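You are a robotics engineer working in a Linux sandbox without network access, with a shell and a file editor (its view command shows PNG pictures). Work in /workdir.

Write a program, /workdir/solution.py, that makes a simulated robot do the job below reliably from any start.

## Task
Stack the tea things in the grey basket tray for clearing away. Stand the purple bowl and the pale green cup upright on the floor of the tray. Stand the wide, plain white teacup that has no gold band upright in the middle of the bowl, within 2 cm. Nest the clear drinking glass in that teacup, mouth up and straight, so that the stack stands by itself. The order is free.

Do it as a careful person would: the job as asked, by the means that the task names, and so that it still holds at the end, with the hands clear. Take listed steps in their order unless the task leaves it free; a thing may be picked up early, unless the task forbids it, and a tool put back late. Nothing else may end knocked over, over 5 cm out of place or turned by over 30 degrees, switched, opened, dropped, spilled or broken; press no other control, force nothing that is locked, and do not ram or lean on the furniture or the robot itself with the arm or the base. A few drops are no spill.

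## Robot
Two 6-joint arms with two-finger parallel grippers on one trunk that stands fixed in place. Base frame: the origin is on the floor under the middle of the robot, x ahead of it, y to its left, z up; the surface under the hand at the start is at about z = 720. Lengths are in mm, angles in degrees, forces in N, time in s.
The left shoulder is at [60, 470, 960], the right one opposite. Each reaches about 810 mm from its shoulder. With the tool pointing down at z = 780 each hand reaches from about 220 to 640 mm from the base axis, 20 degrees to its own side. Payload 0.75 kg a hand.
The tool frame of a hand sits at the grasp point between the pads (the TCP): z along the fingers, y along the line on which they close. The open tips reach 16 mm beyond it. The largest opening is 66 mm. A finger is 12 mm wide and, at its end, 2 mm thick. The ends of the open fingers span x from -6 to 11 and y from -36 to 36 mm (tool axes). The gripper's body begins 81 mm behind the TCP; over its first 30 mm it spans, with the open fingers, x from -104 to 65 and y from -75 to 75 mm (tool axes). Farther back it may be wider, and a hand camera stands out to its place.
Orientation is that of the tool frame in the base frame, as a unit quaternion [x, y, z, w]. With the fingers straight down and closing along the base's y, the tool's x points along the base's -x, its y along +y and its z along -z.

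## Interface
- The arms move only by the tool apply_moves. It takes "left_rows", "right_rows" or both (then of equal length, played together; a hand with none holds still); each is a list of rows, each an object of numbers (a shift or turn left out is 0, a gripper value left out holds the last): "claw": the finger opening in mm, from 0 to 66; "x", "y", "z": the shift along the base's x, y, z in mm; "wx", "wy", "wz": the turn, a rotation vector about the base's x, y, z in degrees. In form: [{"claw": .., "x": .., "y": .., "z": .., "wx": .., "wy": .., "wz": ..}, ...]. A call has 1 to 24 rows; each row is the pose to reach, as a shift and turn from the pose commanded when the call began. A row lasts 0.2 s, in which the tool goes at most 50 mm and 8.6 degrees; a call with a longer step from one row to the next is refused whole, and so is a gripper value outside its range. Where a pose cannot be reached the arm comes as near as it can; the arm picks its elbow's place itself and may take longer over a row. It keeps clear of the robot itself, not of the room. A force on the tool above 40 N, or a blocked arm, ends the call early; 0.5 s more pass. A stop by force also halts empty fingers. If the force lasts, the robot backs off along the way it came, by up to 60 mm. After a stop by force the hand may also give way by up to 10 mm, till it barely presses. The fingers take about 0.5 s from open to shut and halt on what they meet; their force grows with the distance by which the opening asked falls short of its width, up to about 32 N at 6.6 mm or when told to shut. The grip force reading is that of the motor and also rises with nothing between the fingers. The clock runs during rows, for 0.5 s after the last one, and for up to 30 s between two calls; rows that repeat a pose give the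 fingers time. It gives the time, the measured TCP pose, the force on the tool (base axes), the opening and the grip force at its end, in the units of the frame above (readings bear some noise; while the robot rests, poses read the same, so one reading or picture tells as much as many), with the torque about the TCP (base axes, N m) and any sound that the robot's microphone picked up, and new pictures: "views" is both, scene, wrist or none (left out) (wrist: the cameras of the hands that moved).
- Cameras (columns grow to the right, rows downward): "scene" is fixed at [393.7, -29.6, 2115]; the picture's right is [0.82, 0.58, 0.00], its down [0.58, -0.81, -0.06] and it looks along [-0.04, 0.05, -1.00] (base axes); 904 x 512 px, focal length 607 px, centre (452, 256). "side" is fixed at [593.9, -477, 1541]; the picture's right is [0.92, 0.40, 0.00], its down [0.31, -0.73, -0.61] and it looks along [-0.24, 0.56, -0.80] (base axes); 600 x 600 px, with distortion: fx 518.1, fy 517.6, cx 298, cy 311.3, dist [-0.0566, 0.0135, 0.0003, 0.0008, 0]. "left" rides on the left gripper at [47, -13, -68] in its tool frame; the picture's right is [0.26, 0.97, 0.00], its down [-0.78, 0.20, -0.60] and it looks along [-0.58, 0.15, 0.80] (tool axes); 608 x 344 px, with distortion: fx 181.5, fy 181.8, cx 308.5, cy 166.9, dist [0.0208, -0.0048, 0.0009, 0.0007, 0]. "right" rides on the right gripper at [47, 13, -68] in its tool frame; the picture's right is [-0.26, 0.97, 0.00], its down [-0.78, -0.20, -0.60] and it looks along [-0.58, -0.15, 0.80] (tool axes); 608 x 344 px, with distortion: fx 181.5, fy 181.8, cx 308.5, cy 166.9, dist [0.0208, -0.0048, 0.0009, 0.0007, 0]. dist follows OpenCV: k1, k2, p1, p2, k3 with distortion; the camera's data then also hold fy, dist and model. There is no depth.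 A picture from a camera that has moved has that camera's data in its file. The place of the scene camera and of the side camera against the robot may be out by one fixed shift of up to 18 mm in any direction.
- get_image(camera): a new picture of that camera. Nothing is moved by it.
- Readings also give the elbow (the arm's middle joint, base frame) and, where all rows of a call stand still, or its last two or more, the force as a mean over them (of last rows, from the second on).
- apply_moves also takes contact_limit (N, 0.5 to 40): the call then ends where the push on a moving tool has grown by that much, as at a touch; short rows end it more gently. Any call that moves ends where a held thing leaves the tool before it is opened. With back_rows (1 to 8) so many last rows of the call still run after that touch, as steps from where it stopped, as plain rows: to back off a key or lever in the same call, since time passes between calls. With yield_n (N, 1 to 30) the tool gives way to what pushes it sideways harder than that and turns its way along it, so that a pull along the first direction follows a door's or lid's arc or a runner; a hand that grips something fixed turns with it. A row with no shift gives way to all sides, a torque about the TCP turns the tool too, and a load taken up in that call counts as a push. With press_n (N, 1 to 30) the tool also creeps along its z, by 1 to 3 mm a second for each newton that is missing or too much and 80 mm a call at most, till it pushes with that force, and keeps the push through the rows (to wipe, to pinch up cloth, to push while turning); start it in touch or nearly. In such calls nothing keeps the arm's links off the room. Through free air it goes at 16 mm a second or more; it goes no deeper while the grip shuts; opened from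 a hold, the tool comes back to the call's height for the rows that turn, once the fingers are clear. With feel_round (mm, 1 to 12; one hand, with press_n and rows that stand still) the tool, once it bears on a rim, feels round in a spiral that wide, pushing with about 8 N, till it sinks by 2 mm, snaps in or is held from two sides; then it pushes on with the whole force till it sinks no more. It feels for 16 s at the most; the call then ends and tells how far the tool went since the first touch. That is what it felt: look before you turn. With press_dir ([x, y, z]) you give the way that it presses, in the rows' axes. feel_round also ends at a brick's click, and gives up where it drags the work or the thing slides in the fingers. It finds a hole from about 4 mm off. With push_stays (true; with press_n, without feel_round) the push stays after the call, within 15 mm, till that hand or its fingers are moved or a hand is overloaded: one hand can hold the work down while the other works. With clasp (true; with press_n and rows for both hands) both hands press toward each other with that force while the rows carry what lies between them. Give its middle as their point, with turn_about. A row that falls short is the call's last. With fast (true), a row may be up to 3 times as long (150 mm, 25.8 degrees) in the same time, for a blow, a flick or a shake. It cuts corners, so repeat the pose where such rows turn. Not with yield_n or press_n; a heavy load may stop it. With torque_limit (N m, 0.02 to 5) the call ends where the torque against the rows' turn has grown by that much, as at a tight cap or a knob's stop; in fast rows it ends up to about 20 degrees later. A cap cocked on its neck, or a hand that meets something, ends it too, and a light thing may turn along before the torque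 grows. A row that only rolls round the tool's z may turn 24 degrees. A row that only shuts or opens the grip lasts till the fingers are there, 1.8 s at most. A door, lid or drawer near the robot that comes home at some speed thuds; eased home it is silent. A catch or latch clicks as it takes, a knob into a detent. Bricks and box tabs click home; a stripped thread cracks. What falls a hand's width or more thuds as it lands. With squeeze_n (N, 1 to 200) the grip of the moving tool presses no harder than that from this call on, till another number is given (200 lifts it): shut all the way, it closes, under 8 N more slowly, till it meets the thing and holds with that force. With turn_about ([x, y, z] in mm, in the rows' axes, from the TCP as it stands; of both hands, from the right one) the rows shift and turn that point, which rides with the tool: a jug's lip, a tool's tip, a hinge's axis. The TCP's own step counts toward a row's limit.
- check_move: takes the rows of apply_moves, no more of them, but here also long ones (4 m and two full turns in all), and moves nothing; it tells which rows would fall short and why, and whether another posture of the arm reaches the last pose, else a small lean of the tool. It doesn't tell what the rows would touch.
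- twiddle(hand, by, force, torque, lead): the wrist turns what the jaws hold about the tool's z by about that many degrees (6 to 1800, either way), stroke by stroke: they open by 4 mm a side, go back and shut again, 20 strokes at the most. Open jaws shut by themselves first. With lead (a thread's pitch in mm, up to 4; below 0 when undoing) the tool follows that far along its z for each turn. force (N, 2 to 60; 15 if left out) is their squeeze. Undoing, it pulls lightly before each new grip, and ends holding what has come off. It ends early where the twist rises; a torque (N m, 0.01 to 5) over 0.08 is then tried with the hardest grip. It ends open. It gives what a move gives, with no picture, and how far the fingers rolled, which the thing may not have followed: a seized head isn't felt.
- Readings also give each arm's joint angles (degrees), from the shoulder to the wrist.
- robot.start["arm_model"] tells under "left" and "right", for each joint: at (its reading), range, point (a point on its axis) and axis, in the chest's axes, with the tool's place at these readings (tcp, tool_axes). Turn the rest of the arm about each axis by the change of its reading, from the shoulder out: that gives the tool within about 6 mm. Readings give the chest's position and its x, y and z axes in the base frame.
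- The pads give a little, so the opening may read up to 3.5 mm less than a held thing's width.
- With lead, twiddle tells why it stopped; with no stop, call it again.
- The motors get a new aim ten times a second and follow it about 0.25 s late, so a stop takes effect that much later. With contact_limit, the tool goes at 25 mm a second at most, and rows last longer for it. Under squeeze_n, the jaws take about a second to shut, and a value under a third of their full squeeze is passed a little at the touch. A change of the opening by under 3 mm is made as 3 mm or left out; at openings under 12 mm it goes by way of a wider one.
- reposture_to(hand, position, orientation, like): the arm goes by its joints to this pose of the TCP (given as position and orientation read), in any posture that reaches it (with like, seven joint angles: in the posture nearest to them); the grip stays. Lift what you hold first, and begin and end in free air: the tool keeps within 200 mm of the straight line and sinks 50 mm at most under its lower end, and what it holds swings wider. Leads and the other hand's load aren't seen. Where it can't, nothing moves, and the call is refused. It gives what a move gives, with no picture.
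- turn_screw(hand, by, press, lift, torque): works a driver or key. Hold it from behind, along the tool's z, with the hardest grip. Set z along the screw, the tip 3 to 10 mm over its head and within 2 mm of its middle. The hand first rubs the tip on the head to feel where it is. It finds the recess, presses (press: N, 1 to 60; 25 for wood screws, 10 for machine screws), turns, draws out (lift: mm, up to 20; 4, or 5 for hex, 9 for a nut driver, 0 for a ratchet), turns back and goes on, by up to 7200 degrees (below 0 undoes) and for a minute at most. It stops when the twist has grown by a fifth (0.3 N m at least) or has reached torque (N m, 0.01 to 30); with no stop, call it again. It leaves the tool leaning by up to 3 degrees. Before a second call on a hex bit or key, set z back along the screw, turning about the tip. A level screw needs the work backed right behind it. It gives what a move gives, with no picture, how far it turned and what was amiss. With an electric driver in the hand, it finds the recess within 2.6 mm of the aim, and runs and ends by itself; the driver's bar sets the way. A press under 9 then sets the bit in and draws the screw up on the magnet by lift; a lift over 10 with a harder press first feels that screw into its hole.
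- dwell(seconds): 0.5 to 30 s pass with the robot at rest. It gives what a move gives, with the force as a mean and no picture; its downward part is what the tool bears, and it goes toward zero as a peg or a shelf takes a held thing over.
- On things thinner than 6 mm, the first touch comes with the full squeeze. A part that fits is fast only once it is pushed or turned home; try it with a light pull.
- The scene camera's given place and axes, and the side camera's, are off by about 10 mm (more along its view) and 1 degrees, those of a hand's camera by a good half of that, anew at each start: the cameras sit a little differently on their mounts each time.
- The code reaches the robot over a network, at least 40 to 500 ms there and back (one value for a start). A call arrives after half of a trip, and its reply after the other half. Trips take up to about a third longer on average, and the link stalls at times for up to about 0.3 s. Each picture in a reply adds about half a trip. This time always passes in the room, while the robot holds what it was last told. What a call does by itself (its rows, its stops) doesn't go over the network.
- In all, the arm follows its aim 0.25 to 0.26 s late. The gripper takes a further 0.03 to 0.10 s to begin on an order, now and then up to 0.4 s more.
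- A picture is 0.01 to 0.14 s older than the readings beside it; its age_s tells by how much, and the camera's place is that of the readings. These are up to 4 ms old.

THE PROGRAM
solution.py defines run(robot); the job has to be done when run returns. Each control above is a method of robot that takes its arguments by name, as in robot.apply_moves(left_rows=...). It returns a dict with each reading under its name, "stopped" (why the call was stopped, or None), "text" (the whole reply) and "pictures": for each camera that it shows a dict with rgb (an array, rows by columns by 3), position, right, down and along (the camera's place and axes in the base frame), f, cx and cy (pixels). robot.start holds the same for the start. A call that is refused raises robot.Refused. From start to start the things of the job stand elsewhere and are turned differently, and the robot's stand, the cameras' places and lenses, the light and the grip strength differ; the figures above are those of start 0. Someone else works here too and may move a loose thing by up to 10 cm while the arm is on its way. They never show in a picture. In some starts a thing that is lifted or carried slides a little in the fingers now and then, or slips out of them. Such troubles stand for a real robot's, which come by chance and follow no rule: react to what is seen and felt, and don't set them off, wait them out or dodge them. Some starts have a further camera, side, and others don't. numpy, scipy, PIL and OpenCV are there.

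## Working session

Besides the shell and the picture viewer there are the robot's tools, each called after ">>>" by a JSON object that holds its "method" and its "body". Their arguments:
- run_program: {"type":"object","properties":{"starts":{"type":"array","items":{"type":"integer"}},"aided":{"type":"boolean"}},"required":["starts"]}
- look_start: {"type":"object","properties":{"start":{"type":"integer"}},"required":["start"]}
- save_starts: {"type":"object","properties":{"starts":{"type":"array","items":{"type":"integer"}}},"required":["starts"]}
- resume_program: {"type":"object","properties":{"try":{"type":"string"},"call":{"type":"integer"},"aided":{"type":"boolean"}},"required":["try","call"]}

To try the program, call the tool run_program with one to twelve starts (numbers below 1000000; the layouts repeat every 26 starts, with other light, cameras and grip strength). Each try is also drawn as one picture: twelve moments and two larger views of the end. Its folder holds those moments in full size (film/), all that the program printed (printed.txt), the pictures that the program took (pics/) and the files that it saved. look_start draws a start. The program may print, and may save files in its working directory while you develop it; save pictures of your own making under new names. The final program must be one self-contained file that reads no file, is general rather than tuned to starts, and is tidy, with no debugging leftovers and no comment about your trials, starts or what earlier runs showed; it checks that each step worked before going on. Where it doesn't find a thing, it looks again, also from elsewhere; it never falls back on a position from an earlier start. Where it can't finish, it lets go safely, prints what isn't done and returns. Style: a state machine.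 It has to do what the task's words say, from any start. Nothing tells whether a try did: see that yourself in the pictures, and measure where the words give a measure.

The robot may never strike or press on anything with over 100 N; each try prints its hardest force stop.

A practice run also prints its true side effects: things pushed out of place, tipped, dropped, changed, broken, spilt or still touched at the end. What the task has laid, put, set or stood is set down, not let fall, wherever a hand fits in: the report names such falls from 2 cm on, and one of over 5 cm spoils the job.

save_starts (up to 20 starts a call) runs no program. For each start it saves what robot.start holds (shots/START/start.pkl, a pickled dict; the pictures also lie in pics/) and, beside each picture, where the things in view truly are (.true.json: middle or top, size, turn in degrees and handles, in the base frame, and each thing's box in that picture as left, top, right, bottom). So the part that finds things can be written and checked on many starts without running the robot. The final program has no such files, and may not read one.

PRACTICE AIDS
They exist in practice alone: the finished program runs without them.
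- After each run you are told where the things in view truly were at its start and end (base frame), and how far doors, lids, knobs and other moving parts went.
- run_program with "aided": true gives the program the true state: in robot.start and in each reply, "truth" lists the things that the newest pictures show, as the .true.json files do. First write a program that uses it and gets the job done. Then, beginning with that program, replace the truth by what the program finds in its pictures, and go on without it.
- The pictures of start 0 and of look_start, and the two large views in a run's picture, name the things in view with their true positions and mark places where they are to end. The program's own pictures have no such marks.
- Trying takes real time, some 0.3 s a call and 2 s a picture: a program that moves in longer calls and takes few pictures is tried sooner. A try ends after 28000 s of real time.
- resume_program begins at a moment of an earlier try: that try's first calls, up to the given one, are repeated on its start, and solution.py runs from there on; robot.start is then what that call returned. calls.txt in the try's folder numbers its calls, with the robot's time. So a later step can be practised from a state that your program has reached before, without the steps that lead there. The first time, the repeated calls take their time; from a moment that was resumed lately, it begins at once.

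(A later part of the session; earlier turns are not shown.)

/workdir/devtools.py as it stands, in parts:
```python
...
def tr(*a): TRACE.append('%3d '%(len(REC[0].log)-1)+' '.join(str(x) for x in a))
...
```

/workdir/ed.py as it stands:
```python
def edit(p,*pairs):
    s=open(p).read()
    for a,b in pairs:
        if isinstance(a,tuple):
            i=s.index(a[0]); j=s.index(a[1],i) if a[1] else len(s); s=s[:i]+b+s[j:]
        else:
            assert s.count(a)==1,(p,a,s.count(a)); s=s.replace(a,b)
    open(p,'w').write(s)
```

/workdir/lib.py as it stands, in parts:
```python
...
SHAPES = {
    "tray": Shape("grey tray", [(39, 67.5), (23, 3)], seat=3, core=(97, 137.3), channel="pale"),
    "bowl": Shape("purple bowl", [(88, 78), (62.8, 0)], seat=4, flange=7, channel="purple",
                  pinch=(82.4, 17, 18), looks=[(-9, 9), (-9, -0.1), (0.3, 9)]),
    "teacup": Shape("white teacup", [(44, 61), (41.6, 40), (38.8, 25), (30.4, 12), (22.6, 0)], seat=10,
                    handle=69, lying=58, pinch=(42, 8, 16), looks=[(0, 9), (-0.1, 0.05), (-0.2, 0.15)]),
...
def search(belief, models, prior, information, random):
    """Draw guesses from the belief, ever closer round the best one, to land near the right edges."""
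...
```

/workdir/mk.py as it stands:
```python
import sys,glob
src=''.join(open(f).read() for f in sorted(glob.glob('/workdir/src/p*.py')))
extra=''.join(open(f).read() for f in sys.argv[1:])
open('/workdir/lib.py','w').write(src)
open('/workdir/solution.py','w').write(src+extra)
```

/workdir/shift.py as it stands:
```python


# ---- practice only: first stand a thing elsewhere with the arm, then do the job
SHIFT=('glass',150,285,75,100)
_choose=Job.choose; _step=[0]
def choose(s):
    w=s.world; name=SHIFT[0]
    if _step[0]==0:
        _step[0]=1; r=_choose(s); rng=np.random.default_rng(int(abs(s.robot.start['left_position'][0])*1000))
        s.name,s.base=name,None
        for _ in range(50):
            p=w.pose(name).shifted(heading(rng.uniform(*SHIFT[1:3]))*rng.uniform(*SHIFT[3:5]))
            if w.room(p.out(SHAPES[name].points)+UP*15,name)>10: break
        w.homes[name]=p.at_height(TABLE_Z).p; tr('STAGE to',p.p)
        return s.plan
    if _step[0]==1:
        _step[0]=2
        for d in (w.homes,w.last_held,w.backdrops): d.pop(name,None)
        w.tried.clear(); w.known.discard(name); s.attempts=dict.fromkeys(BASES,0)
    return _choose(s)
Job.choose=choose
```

```bash
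cd /workdir && cat > swr.py <<'E'
import re,numpy as np,collections
c=collections.Counter()
for l in open('sw.txt'):
    m=re.search(r' (\w+) +\[.*cost +([\d.]+) pitch +(-?\d+) flip +(-?\d).*take \[(.*?)\] held (\d+) base (-?\d+) check (-?\d+)',l)
    if not m: print(l.strip()); continue
    c[m[1],int(m[3])]+=1
    t=list(map(int,m[5].split(',')))
    if float(m[2])>17 or min(t)<35 or int(m[6])<35 or int(m[8])<35 or int(m[7])<30 and m[1]!='glass' or int(m[3])<-10: print(l.strip())
print(sorted(c.items()))
E
sleep 560; python3 swr.py | cut -c1-150 | tail -40; wc -l sw.txt
```

```text
040_start141 cup    [405.8 -188.0] right cost  8.0 pitch  20 flip  1 | take [30, 54, 59, 76] held 47 base 111 check 59
040_start142 glass  [737.9 -580.8] right cost 13.5 pitch -32 flip  1 | take [181, 165, 182, 198] held 180 base 19 check 149
040_start142 glass [797.9 -580.8] NONE
040_start142 glass  [767.9 -528.9] right cost 15.6 pitch -45 flip  1 | take [128, 168, 170, 164] held 158 base 2 check 146
040_start142 glass  [707.9 -528.9] right cost 10.8 pitch -20 flip  1 | take [176, 158, 173, 194] held 167 base 36 check 151
040_start142 glass  [707.9 -632.8] right cost 11.9 pitch -32 flip  1 | take [181, 165, 182, 198] held 180 base 19 check 149
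040_start142 glass  [767.9 -632.8] right cost 17.5 pitch -45 flip  1 | take [129, 168, 170, 163] held 157 base 1 check 147
040_start142 glass [837.9 -580.8] NONE
040_start142 glass [824.5 -530.8] NONE
040_start142 glass  [787.9 -494.2] right cost 19.3 pitch  45 flip  1 | take [73, 133, 144, 179] held 100 base 0 check 129
040_start142 glass  [737.9 -480.8] right cost 12.5 pitch -32 flip  1 | take [181, 165, 181, 196] held 179 base 19 check 149
040_start142 glass  [687.9 -667.4] right cost 11.8 pitch -32 flip  1 | take [181, 165, 182, 197] held 180 base 19 check 149
040_start142 glass  [737.9 -680.8] right cost 15.3 pitch -45 flip  1 | take [128, 168, 170, 165] held 158 base 2 check 146
040_start142 glass [787.9 -667.4] NONE
040_start142 glass [824.5 -630.8] NONE
040_start147 cup    [497.5 -189.1] right cost  9.8 pitch -20 flip  1 | take [63, 67, 76, 101] held 80 base 84 check 74
040_start147 cup    [537.5 -189.1] right cost 10.1 pitch -20 flip  1 | take [63, 67, 76, 101] held 80 base 84 check 74
040_start147 cup    [524.1 -139.1] right cost 10.2 pitch -20 flip  1 | take [59, 68, 77, 97] held 76 base 84 check 73
040_start147 cup    [487.5 -275.7] right cost  9.2 pitch -20 flip  1 | take [63, 67, 76, 101] held 80 base 84 check 74
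040_start147 cup    [524.1 -239.1] right cost  9.8 pitch -20 flip  1 | take [60, 66, 74, 94] held 73 base 84 check 71
040_start30 teacup [569.2 100.6] left  cost 16.7 pitch -20 flip -1 | take [57, 77, 90, 129] held 113 base 50 check 89
[(('bowl', -10), 22), (('bowl', 0), 178), (('cup', -20), 5), (('cup', -10), 16), (('cup', 0), 96), (('cup', 10), 51), (('cup', 20), 11), (('glass', -4
889 sw.txt
```

```bash
cd /workdir && for i in $(seq 56); do pgrep -f sw.py >/dev/null || break; sleep 10; done; pgrep -f sw.py | wc -l; wc -l sw.txt
```

```text
0
1346 sw.txt
```

```bash
cd /workdir && for i in $(seq 56); do pgrep -f "python3 sw.py" >/dev/null || break; sleep 10; done; wc -l sw.txt; python3 swr.py | grep -v start142 | grep -v 'pitch -20' | cut -c1-400 | tail -30
```

```text
1346 sw.txt
040_start141 cup    [405.8 -188.0] right cost  8.0 pitch  20 flip  1 | take [30, 54, 59, 76] held 47 base 111 check 59
041_start310 bowl   [361.0 237.3] left  cost  6.4 pitch   0 flip  1 | take [81, 81, 89, 69] held 33 base 45 check 85
041_start310 bowl   [421.0 237.3] left  cost  6.8 pitch   0 flip  1 | take [81, 81, 89, 70] held 33 base 45 check 84
041_start310 bowl   [391.0 289.3] left  cost  6.4 pitch   0 flip  1 | take [81, 81, 89, 70] held 33 base 45 check 84
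041_start310 bowl   [331.0 289.3] left  cost  6.0 pitch   0 flip  1 | take [80, 81, 90, 70] held 34 base 45 check 85
041_start310 bowl   [301.0 237.3] left  cost  6.1 pitch   0 flip  1 | take [81, 82, 91, 69] held 33 base 45 check 84
041_start310 bowl   [331.0 185.4] left  cost  6.4 pitch   0 flip  1 | take [81, 81, 89, 69] held 33 base 45 check 85
041_start310 bowl   [391.0 185.4] left  cost  6.8 pitch   0 flip  1 | take [81, 81, 89, 70] held 33 base 45 check 84
041_start310 bowl   [411.0 323.9] left  cost  6.4 pitch   0 flip  1 | take [81, 81, 89, 70] held 33 base 45 check 84
041_start310 bowl   [361.0 337.3] left  cost  6.1 pitch   0 flip  1 | take [80, 81, 90, 70] held 34 base 45 check 85
041_start310 bowl   [311.0 323.9] left  cost  5.8 pitch   0 flip  1 | take [81, 82, 91, 69] held 33 base 45 check 84
041_start310 bowl   [274.4 287.3] left  cost  5.8 pitch  -0 flip  1 | take [81, 82, 89, 69] held 33 base 45 check 85
041_start310 bowl   [274.4 187.3] left  cost  6.2 pitch   0 flip  1 | take [81, 82, 91, 69] held 33 base 45 check 84
041_start310 bowl   [311.0 150.7] left  cost  6.5 pitch   0 flip  1 | take [81, 81, 89, 69] held 33 base 45 check 85
042_start162 cup    [403.7 -185.4] right cost  8.5 pitch  20 flip  1 | take [29, 53, 60, 77] held 49 base 117 check 58
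[(('bowl', -10), 22), (('bowl', 0), 294), (('cup', -20), 5), (('cup', -10), 34), (('cup', 0), 140), (('cup', 10), 78), (('cup', 20), 12), (('glass', -45), 3), (('glass', -32), 4), (('glass', -20), 1), (('glass', -10), 2), (('glass', 0), 280), (('glass', 10), 32), (('glass', 20), 40), (('glass', 32), 16), (('glass', 45), 3), (('teacup', -20), 1), (('teacup', -10), 6), (('teacup', 0), 223), (('teacu
```

```bash
cd /workdir && python3 - <<'E'
from ed import edit
edit('shift.py',
("SHIFT=('glass',150,285,75,100)\n","SHIFTS=[('cup',-20,140,80,100),('teacup',-70,40,92,100),('cup',-20,260,85,100),('bowl',100,260,85,100),('teacup',40,300,90,100),('glass',170,280,90,100)]\n"),
("w=s.world; name=SHIFT[0]","w=s.world; SHIFT=SHIFTS[int(abs(s.robot.start['left_position'][0])*10)%len(SHIFTS)]; name=SHIFT[0]"),
("UP*15,name)>10: break","UP*15,name)>10 and p.p[0]-SHAPES[name].radius>185: break"),
("tr('STAGE to',p.p)","tr('STAGE to',name,p.p)"))
E
python3 mk.py devtools.py shift.py
```

```text
(no output)
```

>>> {"method": "run_program", "body": {"starts": [224,225,226,227,228,229,230,231,232,233,234,235], "aided": true}}

```text
start 224: the program ran to its end; ended at 352 s after 186 calls; force stops 0; side effects: none; picture: runs/051_start224/film.png
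truly, at the start (base frame, mm): purple plastic bowl middle [291.0, 324.0, 760.0], turned -78.0 degrees; grey basket tray top [379.0, -23.0, 723.0], turned 98.0 degrees; gold-banded cup middle [435.0, -254.0, 755.0], turned -90.0 degrees; teacup middle [520.0, 228.0, 751.0], turned -90.0 degrees; purple tub top [291.0, 324.0, 724.0], turned -78.0 degrees; drinking glass middle [320.0, -240.0, 774.0], turned -90.0 degrees; teacup top [520.0, 240.0, 727.0], turned -90.0 degrees; grey basket tray middle [379.0, -23.0, 754.0], turned 98.0 degrees
truly, at the end (base frame, mm): purple plastic bowl middle [318.0, -17.0, 763.0], turned -49.0 degrees; grey basket tray top [379.0, -23.0, 723.0], turned 98.0 degrees; gold-banded cup middle [471.0, -70.0, 758.0], turned -3.0 degrees; teacup middle [318.0, -25.0, 758.0], turned -116.0 degrees; purple tub top [318.0, -17.0, 727.0], turned -49.0 degrees; drinking glass middle [324.0, -14.0, 793.0], turned -44.0 degrees; teacup top [323.0, -15.0, 734.0], turned -116.0 degrees; left zip lip middle [231.0, -595.0, 723.0], turned -86.0 degrees; clear zip bag middle [298.0, -650.0, 727.0]; middle zip lip middle [235.0, -655.0, 723.0], turned -86.0 degrees; pink tea box lid middle [520.0, -405.0, 765.0], turned 25.0 degrees; pink tea box middle [520.0, -405.0, 743.0], turned 25.0 degrees; pink sugar box lid middle [565.0, -500.0, 765.0], turned 28.0 degrees; right zip lip middle [239.0, -714.0, 723.0], turned -86.0 degrees; bag clip catch middle [505.0, -572.0, 725.0], turned to -0.0 degrees (shut 0.0, open 35.0); bag clip arm middle [482.0, -614.0, 725.0], turned to 0.0 degrees (shut 0.0, open 70.0)
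truly, parts that move: bag clip catch turns from 0 (shut) to 35 (open) degrees: -0 at the start, -0 to -0 on the way, -0 at the end; bag clip arm turns from 0 (shut) to 70 (open) degrees: 0 at the start, 0 to 0 on the way, 0 at the end

start 225: the program ran to its end; ended at 375 s after 188 calls; force stops 0; side effects: none; picture: runs/051_start225/film.png
truly, at the start (base frame, mm): purple plastic bowl middle [312.0, 361.0, 760.0], turned 114.0 degrees; grey basket tray top [402.0, 52.0, 723.0], turned 91.0 degrees; gold-banded cup middle [435.0, -204.0, 755.0], turned -90.0 degrees; teacup middle [520.0, 278.0, 751.0], turned -90.0 degrees; purple tub top [312.0, 361.0, 724.0], turned 114.0 degrees; drinking glass middle [320.0, -190.0, 774.0], turned -90.0 degrees; teacup top [520.0, 290.0, 727.0], turned -90.0 degrees; grey basket tray middle [402.0, 52.0, 754.0], turned 91.0 degrees; small paper scrap middle [654.0, 27.0, 721.0], its own corners [[649.0, 38.0, 721.0], [649.0, 16.0, 721.0], [659.0, 16.0, 721.0], [659.0, 38.0, 720.0]], 100% lying open; pink tea box lid middle [520.0, -355.0, 765.0], turned 25.0 degrees; pink tea box middle [520.0, -355.0, 743.0], turned 25.0 degrees
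truly, at the end (base frame, mm): purple plastic bowl middle [339.0, 32.0, 763.0], turned 116.0 degrees; grey basket tray top [402.0, 52.0, 723.0], turned 91.0 degrees; gold-banded cup middle [495.0, -5.0, 758.0], turned 29.0 degrees; teacup middle [339.0, 22.0, 758.0], turned -118.0 degrees; purple tub top [339.0, 32.0, 727.0], turned 116.0 degrees; drinking glass middle [344.0, 33.0, 793.0], turned -32.0 degrees; teacup top [345.0, 33.0, 734.0], turned -118.0 degrees; left zip lip middle [231.0, -545.0, 723.0], turned -86.0 degrees; clear zip bag middle [298.0, -600.0, 727.0]; middle zip lip middle [235.0, -605.0, 723.0], turned -86.0 degrees; right zip lip middle [239.0, -664.0, 723.0], turned -86.0 degrees; pink tea box lid middle [520.0, -355.0, 765.0], turned 25.0 degrees; bag clip arm middle [482.0, -564.0, 725.0], turned to 0.0 degrees (shut 0.0, open 70.0); bag clip catch middle [505.0, -522.0, 725.0], turned to -0.0 degrees (shut 0.0, open 35.0); yellow bag clip middle [483.0, -569.0, 725.0], turned 62.0 degrees; pink sugar box lid middle [565.0, -450.0, 765.0], turned 28.0 degrees
truly, parts that move: bag clip catch turns from 0 (shut) to 35 (open) degrees: -0 at the start, -0 to -0 on the way, -0 at the end; bag clip arm turns from 0 (shut) to 70 (open) degrees: 0 at the start, 0 to 0 on the way, 0 at the end

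start 226: the program ran to its end; ended at 433 s after 207 calls; force stops 0; side effects: none; picture: runs/051_start226/film.png
truly, at the start (base frame, mm): purple plastic bowl middle [282.0, 353.0, 760.0], turned -127.0 degrees; grey basket tray top [403.0, -18.0, 723.0], turned -85.0 degrees; gold-banded cup middle [435.0, -254.0, 755.0], turned -90.0 degrees; teacup middle [520.0, 228.0, 751.0], turned -90.0 degrees; purple tub top [282.0, 353.0, 724.0], turned -127.0 degrees; drinking glass middle [320.0, -240.0, 774.0], turned -90.0 degrees; teacup top [520.0, 240.0, 727.0], turned -90.0 degrees; grey basket tray middle [403.0, -18.0, 754.0], turned -85.0 degrees; paper napkin middle [627.0, 403.0, 725.0], its own corners [[582.0, 457.0, 724.0], [599.0, 340.0, 725.0], [672.0, 350.0, 725.0], [656.0, 467.0, 725.0]], 100% lying open; paper napkin middle [630.0, 407.0, 724.0], its own corners [[587.0, 461.0, 724.0], [599.0, 344.0, 724.0], [673.0, 352.0, 724.0], [661.0, 469.0, 724.0]], 100% lying open; paper napkin middle [636.0, 399.0, 724.0], its own corners [[600.0, 458.0, 724.0], [599.0, 340.0, 724.0], [673.0, 340.0, 724.0], [674.0, 458.0, 724.0]], 100% lying open; small paper scrap middle [654.0, -23.0, 721.0], its own corners [[649.0, -12.0, 721.0], [649.0, -34.0, 721.0], [659.0, -34.0, 721.0], [659.0, -12.0, 720.0]], 100% lying open
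truly, at the end (base frame, mm): purple plastic bowl middle [341.0, -8.0, 763.0], turned -98.0 degrees; grey basket tray top [403.0, -18.0, 723.0], turned -85.0 degrees; gold-banded cup middle [493.0, -64.0, 758.0], turned 33.0 degrees; teacup middle [339.0, -19.0, 758.0], turned -116.0 degrees; purple tub top [341.0, -8.0, 727.0], turned -98.0 degrees; drinking glass middle [345.0, -8.0, 793.0], turned -18.0 degrees; teacup top [344.0, -9.0, 734.0], turned -116.0 degrees; left zip lip middle [231.0, -595.0, 723.0], turned -86.0 degrees; pink tea box lid middle [520.0, -405.0, 765.0], turned 25.0 degrees; clear zip bag middle [298.0, -650.0, 727.0]; middle zip lip middle [235.0, -655.0, 723.0], turned -86.0 degrees; pink tea box middle [520.0, -405.0, 743.0], turned 25.0 degrees; pink sugar box lid middle [565.0, -500.0, 765.0], turned 28.0 degrees; bag clip arm middle [482.0, -614.0, 725.0], turned to 0.0 degrees (shut 0.0, open 70.0); right zip lip middle [239.0, -714.0, 723.0], turned -86.0 degrees; pink sugar box middle [565.0, -500.0, 743.0], turned 28.0 degrees
truly, parts that move: bag clip catch turns from 0 (shut) to 35 (open) degrees: -0 at the start, -0 to -0 on the way, -0 at the end; bag clip arm turns from 0 (shut) to 70 (open) degrees: 0 at the start, 0 to 0 on the way, 0 at the end
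approach: the purple bowl is not where it was

start 227: the program ran to its end; ended at 406 s after 192 calls; force stops 0; side effects: none; picture: runs/051_start227/film.png
truly, at the start (base frame, mm): purple plastic bowl middle [302.0, 379.0, 760.0], turned 95.0 degrees; grey basket tray top [440.0, 0.0, 723.0], turned -90.0 degrees; gold-banded cup middle [435.0, -254.0, 755.0], turned -90.0 degrees; teacup middle [520.0, 228.0, 751.0], turned -90.0 degrees; purple tub top [302.0, 379.0, 724.0], turned 95.0 degrees; drinking glass middle [320.0, -240.0, 774.0], turned -90.0 degrees; teacup top [520.0, 240.0, 727.0], turned -90.0 degrees; grey basket tray middle [440.0, 0.0, 754.0], turned -90.0 degrees; small paper scrap middle [654.0, -23.0, 721.0], its own corners [[649.0, -12.0, 721.0], [649.0, -34.0, 721.0], [659.0, -34.0, 721.0], [659.0, -12.0, 720.0]], 100% lying open; paper napkin middle [627.0, 404.0, 725.0], its own corners [[582.0, 457.0, 724.0], [599.0, 340.0, 725.0], [672.0, 350.0, 725.0], [656.0, 467.0, 725.0]], 100% lying open; paper napkin middle [630.0, 407.0, 724.0], its own corners [[587.0, 462.0, 724.0], [599.0, 344.0, 724.0], [673.0, 352.0, 724.0], [660.0, 469.0, 724.0]], 100% lying open; paper napkin middle [636.0, 399.0, 724.0], its own corners [[599.0, 458.0, 724.0], [599.0, 340.0, 724.0], [673.0, 340.0, 724.0], [673.0, 458.0, 724.0]], 100% lying open; pink tea box lid middle [520.0, -405.0, 765.0], turned 25.0 degrees; pink tea box middle [520.0, -405.0, 743.0], turned 25.0 degrees
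truly, at the end (base frame, mm): purple plastic bowl middle [376.0, 6.0, 763.0], turned -79.0 degrees; grey basket tray top [440.0, 2.0, 723.0], turned -90.0 degrees; gold-banded cup middle [506.0, -50.0, 758.0], turned 79.0 degrees; teacup middle [377.0, -4.0, 758.0], turned -118.0 degrees; purple tub top [376.0, 6.0, 727.0], turned -79.0 degrees; drinking glass middle [382.0, 7.0, 793.0], turned 1.0 degrees; teacup top [383.0, 7.0, 734.0], turned -118.0 degrees; left zip lip middle [231.0, -595.0, 723.0], turned -86.0 degrees; clear zip bag middle [298.0, -650.0, 727.0]; pink tea box lid middle [520.0, -405.0, 765.0], turned 25.0 degrees; middle zip lip middle [235.0, -655.0, 723.0], turned -86.0 degrees; pink tea box middle [520.0, -405.0, 743.0], turned 25.0 degrees; pink sugar box lid middle [565.0, -500.0, 765.0], turned 28.0 degrees; right zip lip middle [239.0, -714.0, 723.0], turned -86.0 degrees; bag clip catch middle [505.0, -572.0, 725.0], turned to -0.0 degrees (shut 0.0, open 35.0); bag clip arm middle [482.0, -613.0, 725.0], turned to 0.0 degrees (shut 0.0, open 70.0)
truly, parts that move: bag clip catch turns from 0 (shut) to 35 (open) degrees: -0 at the start, -0 to -0 on the way, -0 at the end; bag clip arm turns from 0 (shut) to 70 (open) degrees: 0 at the start, 0 to 0 on the way, 0 at the end

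start 228: the program ran to its end; ended at 436 s after 189 calls; force stops 0; side effects: none; picture: runs/051_start228/film.png
truly, at the start (base frame, mm): purple plastic bowl middle [290.0, 263.0, 760.0], turned -8.0 degrees; grey basket tray top [440.0, 0.0, 723.0], turned -90.0 degrees; gold-banded cup middle [435.0, -254.0, 755.0], turned -90.0 degrees; teacup middle [520.0, 228.0, 751.0], turned -90.0 degrees; purple tub top [290.0, 263.0, 724.0], turned -8.0 degrees; drinking glass middle [320.0, -240.0, 774.0], turned -90.0 degrees; teacup top [520.0, 240.0, 727.0], turned -90.0 degrees; grey basket tray middle [440.0, 0.0, 754.0], turned -90.0 degrees; paper napkin middle [627.0, 403.0, 725.0], its own corners [[582.0, 457.0, 724.0], [599.0, 340.0, 725.0], [672.0, 350.0, 725.0], [656.0, 467.0, 725.0]], 100% lying open; small paper scrap middle [654.0, -23.0, 721.0], its own corners [[649.0, -12.0, 721.0], [649.0, -34.0, 721.0], [659.0, -34.0, 721.0], [659.0, -12.0, 720.0]], 100% lying open; paper napkin middle [630.0, 407.0, 724.0], its own corners [[587.0, 461.0, 724.0], [599.0, 344.0, 724.0], [673.0, 352.0, 724.0], [661.0, 469.0, 724.0]], 100% lying open; paper napkin middle [636.0, 399.0, 724.0], its own corners [[600.0, 458.0, 724.0], [599.0, 340.0, 724.0], [673.0, 340.0, 724.0], [674.0, 458.0, 724.0]], 100% lying open
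truly, at the end (base frame, mm): purple plastic bowl middle [374.0, -3.0, 763.0], turned 171.0 degrees; grey basket tray top [440.0, 0.0, 723.0], turned -90.0 degrees; gold-banded cup middle [519.0, -68.0, 758.0], turned -18.0 degrees; teacup middle [381.0, -13.0, 758.0], turned -116.0 degrees; purple tub top [374.0, -3.0, 727.0], turned 171.0 degrees; drinking glass middle [386.0, -2.0, 793.0], turned 1.0 degrees; teacup top [386.0, -2.0, 734.0], turned -116.0 degrees; left zip lip middle [231.0, -595.0, 723.0], turned -86.0 degrees; clear zip bag middle [298.0, -650.0, 727.0]; middle zip lip middle [235.0, -655.0, 723.0], turned -86.0 degrees; pink tea box lid middle [520.0, -405.0, 765.0], turned 25.0 degrees; pink tea box middle [520.0, -405.0, 743.0], turned 25.0 degrees; right zip lip middle [239.0, -714.0, 723.0], turned -86.0 degrees; pink sugar box lid middle [565.0, -500.0, 765.0], turned 28.0 degrees; bag clip catch middle [505.0, -572.0, 725.0], turned to -0.0 degrees (shut 0.0, open 35.0); bag clip arm middle [482.0, -614.0, 725.0], turned to 0.0 degrees (shut 0.0, open 70.0)
truly, parts that move: bag clip catch turns from 0 (shut) to 35 (open) degrees: -0 at the start, -0 to -0 on the way, -0 at the end; bag clip arm turns from 0 (shut) to 70 (open) degrees: 0 at the start, 0 to 0 on the way, 0 at the end

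start 229: the program ran to its end; ended at 393 s after 215 calls; force stops 0; side effects: none; picture: runs/051_start229/film.png
truly, at the start (base frame, mm): purple plastic bowl middle [349.0, 276.0, 760.0], turned 6.0 degrees; grey basket tray top [440.0, 0.0, 723.0], turned -90.0 degrees; gold-banded cup middle [435.0, -254.0, 755.0], turned -90.0 degrees; teacup middle [520.0, 228.0, 751.0], turned -90.0 degrees; purple tub top [349.0, 276.0, 724.0], turned 6.0 degrees; drinking glass middle [320.0, -240.0, 774.0], turned -90.0 degrees; teacup top [520.0, 240.0, 727.0], turned -90.0 degrees; grey basket tray middle [440.0, 0.0, 754.0], turned -90.0 degrees; small paper scrap middle [654.0, -23.0, 721.0], its own corners [[649.0, -12.0, 721.0], [649.0, -34.0, 721.0], [659.0, -34.0, 721.0], [659.0, -12.0, 720.0]], 100% lying open; paper napkin middle [627.0, 403.0, 725.0], its own corners [[582.0, 457.0, 724.0], [599.0, 340.0, 725.0], [672.0, 350.0, 725.0], [656.0, 467.0, 725.0]], 100% lying open; paper napkin middle [630.0, 407.0, 724.0], its own corners [[587.0, 461.0, 724.0], [599.0, 344.0, 724.0], [673.0, 352.0, 724.0], [661.0, 469.0, 724.0]], 100% lying open; paper napkin middle [636.0, 399.0, 724.0], its own corners [[600.0, 458.0, 724.0], [599.0, 340.0, 724.0], [673.0, 340.0, 724.0], [674.0, 458.0, 724.0]], 100% lying open; pink tea box lid middle [520.0, -405.0, 765.0], turned 25.0 degrees
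truly, at the end (base frame, mm): purple plastic bowl middle [377.0, 3.0, 763.0], turned -118.0 degrees; grey basket tray top [440.0, 0.0, 723.0], turned -90.0 degrees; gold-banded cup middle [527.0, -50.0, 758.0], turned 22.0 degrees; teacup middle [376.0, -8.0, 758.0], turned -116.0 degrees; purple tub top [377.0, 3.0, 727.0], turned -118.0 degrees; drinking glass middle [382.0, 3.0, 793.0], turned 16.0 degrees; teacup top [381.0, 3.0, 734.0], turned -116.0 degrees; left zip lip middle [231.0, -595.0, 723.0], turned -86.0 degrees; pink tea box lid middle [520.0, -405.0, 765.0], turned 25.0 degrees; clear zip bag middle [298.0, -650.0, 727.0]; middle zip lip middle [235.0, -655.0, 723.0], turned -86.0 degrees; pink tea box middle [520.0, -405.0, 743.0], turned 25.0 degrees; pink sugar box lid middle [565.0, -500.0, 765.0], turned 28.0 degrees; bag clip catch middle [505.0, -572.0, 725.0], turned to -0.0 degrees (shut 0.0, open 35.0); bag clip arm middle [482.0, -614.0, 725.0], turned to 0.0 degrees (shut 0.0, open 70.0); right zip lip middle [239.0, -714.0, 723.0], turned -86.0 degrees
truly, parts that move: bag clip catch turns from 0 (shut) to 35 (open) degrees: -0 at the start, -0 to -0 on the way, -0 at the end; bag clip arm turns from 0 (shut) to 70 (open) degrees: 0 at the start, 0 to 0 on the way, 0 at the end
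carry: the right arm was stopped: stopped in row 7 (right hand): the held thing left the tool; the commanded pose is now the measured one

start 230: the program ran to its end; ended at 380 s after 189 calls; force stops 0; side effects: none; picture: runs/051_start230/film.png
truly, at the start (base frame, mm): purple plastic bowl middle [361.0, 234.0, 760.0], turned -96.0 degrees; grey basket tray top [449.0, -35.0, 723.0], turned 96.0 degrees; gold-banded cup middle [435.0, -254.0, 755.0], turned -90.0 degrees; teacup middle [520.0, 228.0, 751.0], turned -90.0 degrees; purple tub top [361.0, 234.0, 724.0], turned -96.0 degrees; drinking glass middle [320.0, -240.0, 774.0], turned -90.0 degrees; teacup top [520.0, 240.0, 727.0], turned -90.0 degrees; grey basket tray middle [449.0, -35.0, 754.0], turned 96.0 degrees; pink tea box lid middle [520.0, -405.0, 765.0], turned 25.0 degrees; small paper scrap middle [654.0, -23.0, 721.0], its own corners [[649.0, -12.0, 721.0], [649.0, -34.0, 721.0], [659.0, -34.0, 721.0], [659.0, -12.0, 720.0]], 100% lying open; pink tea box middle [520.0, -405.0, 743.0], turned 25.0 degrees
truly, at the end (base frame, mm): purple plastic bowl middle [380.0, -19.0, 763.0], turned -97.0 degrees; grey basket tray top [449.0, -35.0, 723.0], turned 96.0 degrees; gold-banded cup middle [509.0, -95.0, 758.0], turned -127.0 degrees; teacup middle [387.0, -27.0, 758.0], turned -71.0 degrees; purple tub top [380.0, -19.0, 727.0], turned -97.0 degrees; drinking glass middle [383.0, -15.0, 793.0], turned 28.0 degrees; teacup top [383.0, -15.0, 734.0], turned -71.0 degrees; left zip lip middle [231.0, -595.0, 723.0], turned -86.0 degrees; pink tea box lid middle [520.0, -405.0, 765.0], turned 25.0 degrees; clear zip bag middle [298.0, -650.0, 727.0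]; middle zip lip middle [235.0, -655.0, 723.0], turned -86.0 degrees; pink tea box middle [520.0, -405.0, 743.0], turned 25.0 degrees; pink sugar box lid middle [565.0, -500.0, 765.0], turned 28.0 degrees; bag clip catch middle [505.0, -572.0, 725.0], turned to -0.0 degrees (shut 0.0, open 35.0); bag clip arm middle [482.0, -614.0, 725.0], turned to 0.0 degrees (shut 0.0, open 70.0); right zip lip middle [239.0, -714.0, 723.0], turned -86.0 degrees
truly, parts that move: bag clip catch turns from 0 (shut) to 35 (open) degrees: -0 at the start, -0 to -0 on the way, -0 at the end; bag clip arm turns from 0 (shut) to 70 (open) degrees: 0 at the start, 0 to 0 on the way, 0 at the end

start 231: the program ran to its end; ended at 376 s after 193 calls; force stops 0; side effects: none; picture: runs/051_start231/film.png
truly, at the start (base frame, mm): purple plastic bowl middle [324.0, 368.0, 760.0], turned -151.0 degrees; grey basket tray top [467.0, -37.0, 723.0], turned -91.0 degrees; gold-banded cup middle [435.0, -254.0, 755.0], turned -90.0 degrees; teacup middle [520.0, 228.0, 751.0], turned -90.0 degrees; purple tub top [324.0, 368.0, 724.0], turned -151.0 degrees; drinking glass middle [320.0, -240.0, 774.0], turned -90.0 degrees; teacup top [520.0, 240.0, 727.0], turned -90.0 degrees; grey basket tray middle [467.0, -37.0, 754.0], turned -91.0 degrees; small paper scrap middle [654.0, -23.0, 721.0], its own corners [[649.0, -12.0, 721.0], [649.0, -34.0, 721.0], [659.0, -34.0, 721.0], [659.0, -12.0, 720.0]], 100% lying open; pink tea box lid middle [520.0, -405.0, 765.0], turned 25.0 degrees; paper napkin middle [627.0, 404.0, 725.0], its own corners [[582.0, 457.0, 724.0], [599.0, 340.0, 725.0], [672.0, 350.0, 725.0], [656.0, 467.0, 725.0]], 100% lying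 open; paper napkin middle [630.0, 407.0, 724.0], its own corners [[587.0, 462.0, 724.0], [599.0, 344.0, 724.0], [673.0, 352.0, 724.0], [660.0, 469.0, 724.0]], 100% lying open; paper napkin middle [636.0, 399.0, 724.0], its own corners [[599.0, 458.0, 724.0], [599.0, 340.0, 724.0], [673.0, 340.0, 724.0], [673.0, 458.0, 724.0]], 100% lying open; pink tea box middle [520.0, -405.0, 743.0], turned 25.0 degrees
truly, at the end (base frame, mm): purple plastic bowl middle [408.0, -14.0, 763.0], turned 59.0 degrees; grey basket tray top [467.0, -37.0, 723.0], turned -91.0 degrees; gold-banded cup middle [547.0, -97.0, 758.0], turned -3.0 degrees; teacup middle [406.0, -21.0, 758.0], turned -149.0 degrees; purple tub top [408.0, -14.0, 727.0], turned 59.0 degrees; drinking glass middle [416.0, -15.0, 793.0], turned 13.0 degrees; teacup top [417.0, -15.0, 734.0], turned -149.0 degrees; left zip lip middle [231.0, -595.0, 723.0], turned -86.0 degrees; pink tea box lid middle [520.0, -405.0, 765.0], turned 25.0 degrees; clear zip bag middle [298.0, -650.0, 727.0]; middle zip lip middle [235.0, -655.0, 723.0], turned -86.0 degrees; pink tea box middle [520.0, -405.0, 743.0], turned 25.0 degrees; pink sugar box lid middle [565.0, -500.0, 765.0], turned 28.0 degrees; right zip lip middle [239.0, -714.0, 723.0], turned -86.0 degrees; pink sugar box middle [565.0, -500.0, 743.0], turned 28.0 degrees
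truly, parts that move: bag clip catch turns from 0 (shut) to 35 (open) degrees: -0 at the start, -0 to -0 on the way, -0 at the end; bag clip arm turns from 0 (shut) to 70 (open) degrees: 0 at the start, 0 to 0 on the way, 0 at the end

start 232: the program ran to its end; ended at 359 s after 192 calls; force stops 0; side effects: none; picture: runs/051_start232/film.png
truly, at the start (base frame, mm): purple plastic bowl middle [320.0, 282.0, 760.0], turned -33.0 degrees; grey basket tray top [440.0, -50.0, 723.0], turned -90.0 degrees; gold-banded cup middle [435.0, -304.0, 755.0], turned -90.0 degrees; teacup middle [520.0, 178.0, 751.0], turned -90.0 degrees; purple tub top [320.0, 282.0, 724.0], turned -33.0 degrees; drinking glass middle [320.0, -290.0, 774.0], turned -90.0 degrees; teacup top [520.0, 190.0, 727.0], turned -90.0 degrees; grey basket tray middle [440.0, -50.0, 754.0], turned -90.0 degrees; small paper scrap middle [654.0, -73.0, 721.0], its own corners [[649.0, -62.0, 721.0], [649.0, -84.0, 721.0], [659.0, -84.0, 721.0], [659.0, -62.0, 720.0]], 100% lying open
truly, at the end (base frame, mm): purple plastic bowl middle [380.0, -26.0, 763.0], turned -152.0 degrees; grey basket tray top [440.0, -50.0, 723.0], turned -90.0 degrees; gold-banded cup middle [520.0, -107.0, 758.0], turned 14.0 degrees; teacup middle [376.0, -38.0, 758.0], turned -131.0 degrees; purple tub top [380.0, -26.0, 727.0], turned -152.0 degrees; drinking glass middle [384.0, -28.0, 793.0], turned 30.0 degrees; teacup top [384.0, -29.0, 734.0], turned -131.0 degrees; pink tea box lid middle [520.0, -455.0, 765.0], turned 25.0 degrees; left zip lip middle [231.0, -645.0, 723.0], turned -86.0 degrees; pink tea box middle [520.0, -455.0, 743.0], turned 25.0 degrees; clear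 zip bag middle [298.0, -700.0, 727.0]; middle zip lip middle [235.0, -705.0, 723.0], turned -86.0 degrees; pink sugar box lid middle [565.0, -550.0, 765.0], turned 28.0 degrees; pink sugar box middle [565.0, -550.0, 743.0], turned 28.0 degrees; bag clip arm middle [482.0, -663.0, 725.0], turned to 0.0 degrees (shut 0.0, open 70.0); yellow bag clip middle [483.0, -669.0, 725.0], turned 62.0 degrees
truly, parts that move: bag clip catch turns from 0 (shut) to 35 (open) degrees: -0 at the start, -0 to -0 on the way, -0 at the end; bag clip arm turns from 0 (shut) to 70 (open) degrees: 0 at the start, 0 to 0 on the way, 0 at the end

start 233: the program ran to its end; ended at 414 s after 203 calls; force stops 0; side effects: none; picture: runs/051_start233/film.png
truly, at the start (base frame, mm): purple plastic bowl middle [271.0, 349.0, 760.0], turned -125.0 degrees; grey basket tray top [455.0, 13.0, 723.0], turned -88.0 degrees; gold-banded cup middle [435.0, -254.0, 755.0], turned -90.0 degrees; teacup middle [520.0, 228.0, 751.0], turned -90.0 degrees; purple tub top [271.0, 349.0, 724.0], turned -125.0 degrees; drinking glass middle [320.0, -240.0, 774.0], turned -90.0 degrees; teacup top [520.0, 240.0, 727.0], turned -90.0 degrees; grey basket tray middle [455.0, 13.0, 754.0], turned -88.0 degrees; paper napkin middle [627.0, 404.0, 725.0], its own corners [[582.0, 457.0, 724.0], [599.0, 340.0, 725.0], [672.0, 350.0, 725.0], [656.0, 467.0, 725.0]], 100% lying open; paper napkin middle [630.0, 407.0, 724.0], its own corners [[587.0, 462.0, 724.0], [599.0, 344.0, 724.0], [673.0, 352.0, 724.0], [660.0, 469.0, 724.0]], 100% lying open; paper napkin middle [636.0, 399.0, 724.0], its own corners [[599.0, 458.0, 724.0], [599.0, 340.0, 724.0], [673.0, 340.0, 724.0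], [673.0, 458.0, 724.0]], 100% lying open; small paper scrap middle [654.0, -23.0, 721.0], its own corners [[649.0, -12.0, 721.0], [649.0, -34.0, 721.0], [659.0, -34.0, 721.0], [659.0, -12.0, 720.0]], 100% lying open; pink tea box lid middle [520.0, -405.0, 765.0], turned 25.0 degrees
truly, at the end (base frame, mm): purple plastic bowl middle [394.0, -5.0, 763.0], turned 70.0 degrees; grey basket tray top [455.0, 13.0, 723.0], turned -88.0 degrees; gold-banded cup middle [539.0, -36.0, 758.0], turned 56.0 degrees; teacup middle [398.0, -14.0, 758.0], turned -122.0 degrees; purple tub top [394.0, -5.0, 727.0], turned 70.0 degrees; drinking glass middle [404.0, -4.0, 793.0], turned 2.0 degrees; teacup top [405.0, -4.0, 734.0], turned -122.0 degrees; left zip lip middle [231.0, -595.0, 723.0], turned -86.0 degrees; clear zip bag middle [298.0, -650.0, 727.0]; pink tea box lid middle [520.0, -405.0, 765.0], turned 25.0 degrees; middle zip lip middle [235.0, -655.0, 723.0], turned -86.0 degrees; pink tea box middle [520.0, -405.0, 743.0], turned 25.0 degrees; pink sugar box lid middle [565.0, -500.0, 765.0], turned 28.0 degrees; right zip lip middle [239.0, -714.0, 723.0], turned -86.0 degrees; bag clip catch middle [505.0, -572.0, 725.0], turned to -0.0 degrees (shut 0.0, open 35.0); bag clip arm middle [482.0, -613.0, 725.0], turned to 0.0 degrees (shut 0.0, open 70.0)
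truly, parts that move: bag clip catch turns from 0 (shut) to 35 (open) degrees: -0 at the start, -0 to -0 on the way, -0 at the end; bag clip arm turns from 0 (shut) to 70 (open) degrees: 0 at the start, 0 to 0 on the way, 0 at the end
approach: the pale green cup is not where it was

start 234: the program ran to its end; ended at 403 s after 194 calls; force stops 0; side effects: none; picture: runs/051_start234/film.png
truly, at the start (base frame, mm): purple plastic bowl middle [323.0, 320.0, 760.0], turned -24.0 degrees; grey basket tray top [441.0, -38.0, 723.0], turned -91.0 degrees; gold-banded cup middle [435.0, -304.0, 755.0], turned -90.0 degrees; teacup middle [520.0, 178.0, 751.0], turned -90.0 degrees; purple tub top [323.0, 320.0, 724.0], turned -24.0 degrees; drinking glass middle [320.0, -290.0, 774.0], turned -90.0 degrees; teacup top [520.0, 190.0, 727.0], turned -90.0 degrees; grey basket tray middle [441.0, -38.0, 754.0], turned -91.0 degrees; small paper scrap middle [654.0, -73.0, 721.0], its own corners [[649.0, -62.0, 721.0], [649.0, -84.0, 721.0], [659.0, -84.0, 721.0], [659.0, -62.0, 720.0]], 100% lying open; pink tea box lid middle [520.0, -455.0, 765.0], turned 25.0 degrees; pink tea box middle [520.0, -455.0, 743.0], turned 25.0 degrees; gold-banded cup middle [750.0, -264.0, 755.0], turned -90.0 degrees; black napkin holder middle [675.0, -385.0, 757.0], turned -140.0 degrees
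truly, at the end (base frame, mm): purple plastic bowl middle [391.0, -8.0, 763.0], turned -168.0 degrees; grey basket tray top [441.0, -38.0, 723.0], turned -91.0 degrees; gold-banded cup middle [514.0, -83.0, 758.0], turned 86.0 degrees; teacup middle [393.0, -14.0, 758.0], turned -117.0 degrees; purple tub top [391.0, -8.0, 727.0], turned -168.0 degrees; drinking glass middle [398.0, -3.0, 793.0], turned 53.0 degrees; teacup top [399.0, -4.0, 734.0], turned -117.0 degrees; pink tea box lid middle [520.0, -455.0, 765.0], turned 25.0 degrees; left zip lip middle [231.0, -645.0, 723.0], turned -86.0 degrees; pink tea box middle [520.0, -455.0, 743.0], turned 25.0 degrees; clear zip bag middle [298.0, -700.0, 727.0]; middle zip lip middle [235.0, -705.0, 723.0], turned -86.0 degrees; pink sugar box lid middle [565.0, -550.0, 765.0], turned 28.0 degrees; bag clip catch middle [505.0, -622.0, 725.0], turned to -0.0 degrees (shut 0.0, open 35.0); pink sugar box middle [565.0, -550.0, 743.0], turned 28.0 degrees; bag clip arm middle [482.0, -663.0, 725.0], turned to 0.0 degrees (shut 0.0, open 70.0)
truly, parts that move: bag clip catch turns from 0 (shut) to 35 (open) degrees: -0 at the start, -0 to -0 on the way, -0 at the end; bag clip arm turns from 0 (shut) to 70 (open) degrees: 0 at the start, 0 to 0 on the way, 0 at the end

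start 235: the program ran to its end; ended at 432 s after 189 calls; force stops 0; side effects: none; picture: runs/051_start235/film.png
truly, at the start (base frame, mm): purple plastic bowl middle [329.0, 299.0, 760.0], turned 62.0 degrees; grey basket tray top [440.0, 0.0, 723.0], turned -90.0 degrees; gold-banded cup middle [435.0, -254.0, 755.0], turned -90.0 degrees; teacup middle [520.0, 228.0, 751.0], turned -90.0 degrees; purple tub top [329.0, 299.0, 724.0], turned 62.0 degrees; drinking glass middle [320.0, -240.0, 774.0], turned -90.0 degrees; teacup top [520.0, 240.0, 727.0], turned -90.0 degrees; grey basket tray middle [440.0, 0.0, 754.0], turned -90.0 degrees; paper napkin middle [627.0, 403.0, 725.0], its own corners [[582.0, 457.0, 724.0], [599.0, 340.0, 725.0], [672.0, 350.0, 725.0], [656.0, 467.0, 725.0]], 100% lying open; paper napkin middle [630.0, 407.0, 724.0], its own corners [[587.0, 461.0, 724.0], [599.0, 344.0, 724.0], [673.0, 352.0, 724.0], [661.0, 469.0, 724.0]], 100% lying open; paper napkin middle [636.0, 399.0, 724.0], its own corners [[600.0, 458.0, 724.0], [599.0, 340.0, 724.0], [673.0, 340.0, 724.0], [674.0, 458.0, 724.0]], 100% lying open; small paper scrap middle [654.0, -23.0, 721.0], its own corners [[649.0, -12.0, 721.0], [649.0, -34.0, 721.0], [659.0, -34.0, 721.0], [659.0, -12.0, 720.0]], 100% lying open; pink tea box lid middle [520.0, -405.0, 765.0], turned 25.0 degrees
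truly, at the end (base frame, mm): purple plastic bowl middle [374.0, -2.0, 763.0], turned -73.0 degrees; grey basket tray top [440.0, 0.0, 723.0], turned -90.0 degrees; gold-banded cup middle [525.0, -49.0, 758.0], turned 30.0 degrees; teacup middle [376.0, -12.0, 758.0], turned -117.0 degrees; purple tub top [374.0, -2.0, 727.0], turned -73.0 degrees; drinking glass middle [382.0, -1.0, 793.0], turned 12.0 degrees; teacup top [382.0, -1.0, 734.0], turned -117.0 degrees; left zip lip middle [231.0, -595.0, 723.0], turned -86.0 degrees; pink tea box lid middle [520.0, -405.0, 765.0], turned 25.0 degrees; clear zip bag middle [298.0, -650.0, 727.0]; middle zip lip middle [235.0, -655.0, 723.0], turned -86.0 degrees; pink tea box middle [520.0, -405.0, 743.0], turned 25.0 degrees; pink sugar box lid middle [565.0, -500.0, 765.0], turned 28.0 degrees; bag clip catch middle [505.0, -572.0, 725.0], turned to -0.0 degrees (shut 0.0, open 35.0); bag clip arm middle [482.0, -614.0, 725.0], turned to 0.0 degrees (shut 0.0, open 70.0); right zip lip middle [239.0, -714.0, 723.0], turned -86.0 degrees
truly, parts that move: bag clip catch turns from 0 (shut) to 35 (open) degrees: -0 at the start, -0 to -0 on the way, -0 at the end; bag clip arm turns from 0 (shut) to 70 (open) degrees: 0 at the start, 0 to 0 on the way, 0 at the end
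```

```bash
cd /workdir && python3 rep.py 051 2>&1 | cut -c1-170; for d in runs/051_*; do echo $(basename $d | cut -c10-) $(grep STAGE $d/trace.txt | cut -c5-) $(grep ' grip ' $d/trace.txt | sed 's/.*pitch//' | tr '\n' ' '); done; cp -r src old/src_051
```

```text
051_start224 cal 10 0.93 low c 0.85 b 1.00 t 1.00 g 0.70 | axis 6 box 8 glass 1 tilt [0, 0, 0, 1] []
051_start225 cal 10 0.93 low c 0.84 b 1.00 t 0.98 g 0.66 | axis 6 box 10 glass 1 tilt [0, 0, 0, 1] []
051_start226 cal 10 0.92 low c 0.85 b 1.00 t 0.98 g 0.62 | axis 3 box 11 glass 1 tilt [0, 0, 0, 1] ['approach/bowl moved 59']
051_start227 cal 10 0.89 low c 0.86 b 0.97 t 0.96 g 0.65 | axis 7 box 10 glass 1 tilt [0, 0, 0, 1] []
051_start228 cal 10 0.91 low c 0.78 b 0.99 t 0.98 g 0.59 | axis 13 box 12 glass 1 tilt [0, 0, 0, 0] []
051_start229 cal 10 0.96 low b 0.98 c 0.75 t 0.98 g 0.63 | axis 4 box 11 glass 1 tilt [0, 0, 0, 0] ['carry/cup moved 30']
051_start230 cal 10 0.88 low t 0.99 b 1.00 c 0.76 g 0.73 | axis 5 box 11 glass 0 tilt [0, 0, 0, 0] []
051_start231 cal 10 0.95 low t 0.98 b 0.87 c 0.85 g 0.61 | axis 9 box 7 glass 1 tilt [0, 0, 0, 1] []
051_start232 cal 10 0.95 low t 0.98 b 0.92 c 0.82 g 0.64 | axis 5 box 13 glass 1 tilt [0, 0, 0, 2] []
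051_start233 cal 10 0.94 low t 1.00 b 1.00 c 0.89 g 0.63 | axis 11 box 10 glass 1 tilt [0, 0, 0, 1] ['approach/cup moved 60']
051_start234 cal 10 0.95 low c 0.85 b 0.87 t 0.97 g 0.73 | axis 9 box 6 glass 1 tilt [0, 0, 0, 1] []
051_start235 cal 10 0.95 low c 0.83 b 1.00 t 1.00 g 0.63 | axis 8 box 10 glass 0 tilt [0, 0, 0, 1] []
224 STAGE to cup [ 535.3 -253.2 720. ] 0 -0 -0 0 -0
225 STAGE to cup [ 386.8 -262.9 720.1] -0 0 20 0 -0
226 STAGE to cup [ 508.3 -202.1 720. ] 0 0 -0 0 0 0
227 STAGE to cup [ 373.3 -170.5 720.1] 0 0 10 0 -0
228 STAGE to cup [ 523.2 -219.6 720. ] 0 0 10 0 -0
229 STAGE to bowl [275.2 317.2 720. ] -0 0 10 10 0 0
230 STAGE to teacup [614. 227. 720.2] -0 0 -0 0 0
231 STAGE to teacup [556.1 153.9 720.1] 0 0 10 10 0
232 STAGE to teacup [607.9 224.9 720.1] 0 -10 0 10 0
233 STAGE to teacup [444.5 292.6 720.1] 0 0 20 20 10 -0
234 STAGE to cup [ 373.4 -211.2 720.1] 0 -10 -0 0 0
235 STAGE to cup [ 483.2 -170.5 720.1] 0 0 -10 0 0
```

```bash
cd /workdir && python3 mk.py devtools.py topple.py && cut -c1-160 topple.py | head -40
```

```text
# ---- practice only: tip the glass over, so that the recovery can be worked on
_done=[False]; _way=[None]; _lift,_plan=Job.lift,Job.plan; SEED=globals().get('SEED',0)
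def plan(s):
    r=_plan(s)
    if s.name!='glass' or _done[0]: return r
    w=s.world; g=w.pose('glass'); rng=np.random.default_rng(SEED+int(abs(np.sum(s.robot.start['left_position'])*10)))
    for _ in range(300):
        way=rng.uniform(0,360); d=heading(way)
        ends=np.array([g.p+d*k+UP*35+np.cross(UP,d)*e for k in (60,100,135) for e in (-20,20)])
        if w.room(ends,'glass')<19.9 or any(w.inside(e+d*15,'tray') for e in ends): continue
        o=[]
        for side,flip,sg in product((-90,90),(-1,1),(-1,1)):
            grip=SHAPES['glass'].grip(way+side-g.numbers()[5],flip,sg*26,0.5); tool=g@grip
            if tool.R[:,2]@d<0: continue
            T=turn(np.cross(UP,d)*46); piv=g.p+d*27
            o.append((hand_cost(w,s.arm,'glass',tool,30)+s.arm.strain(Pose(piv+T@(tool.p-piv),T@tool.R)),grip))
        c,grip=min(o,key=lambda x:x[0])
        if c<25: break
    s.grip=grip; _way[0]=way
    return r
def lift(s):
    if s.name!='glass' or _done[0]: return _lift(s)
    _done[0]=True; w,arm=s.world,s.arm; g=s.hanging(); d=heading(_way[0]); piv=g.p+d*27
    for a in (23,46):
        T=turn(np.cross(UP,d)*a); s.bring(Pose(piv+T@(g.p-piv)+UP*3,T@g.R),8)
    arm.grip(36); arm.back_off(45); arm.grip(0); arm.go(g.shifted(UP*70)@s.held.inverse(),14)
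    tr('STAGED way %.0f'%_way[0],g.p,REC[0].truth.get('glass'))
    raise Trouble('staged fall')
Job.lift,Job.plan=lift,plan
```

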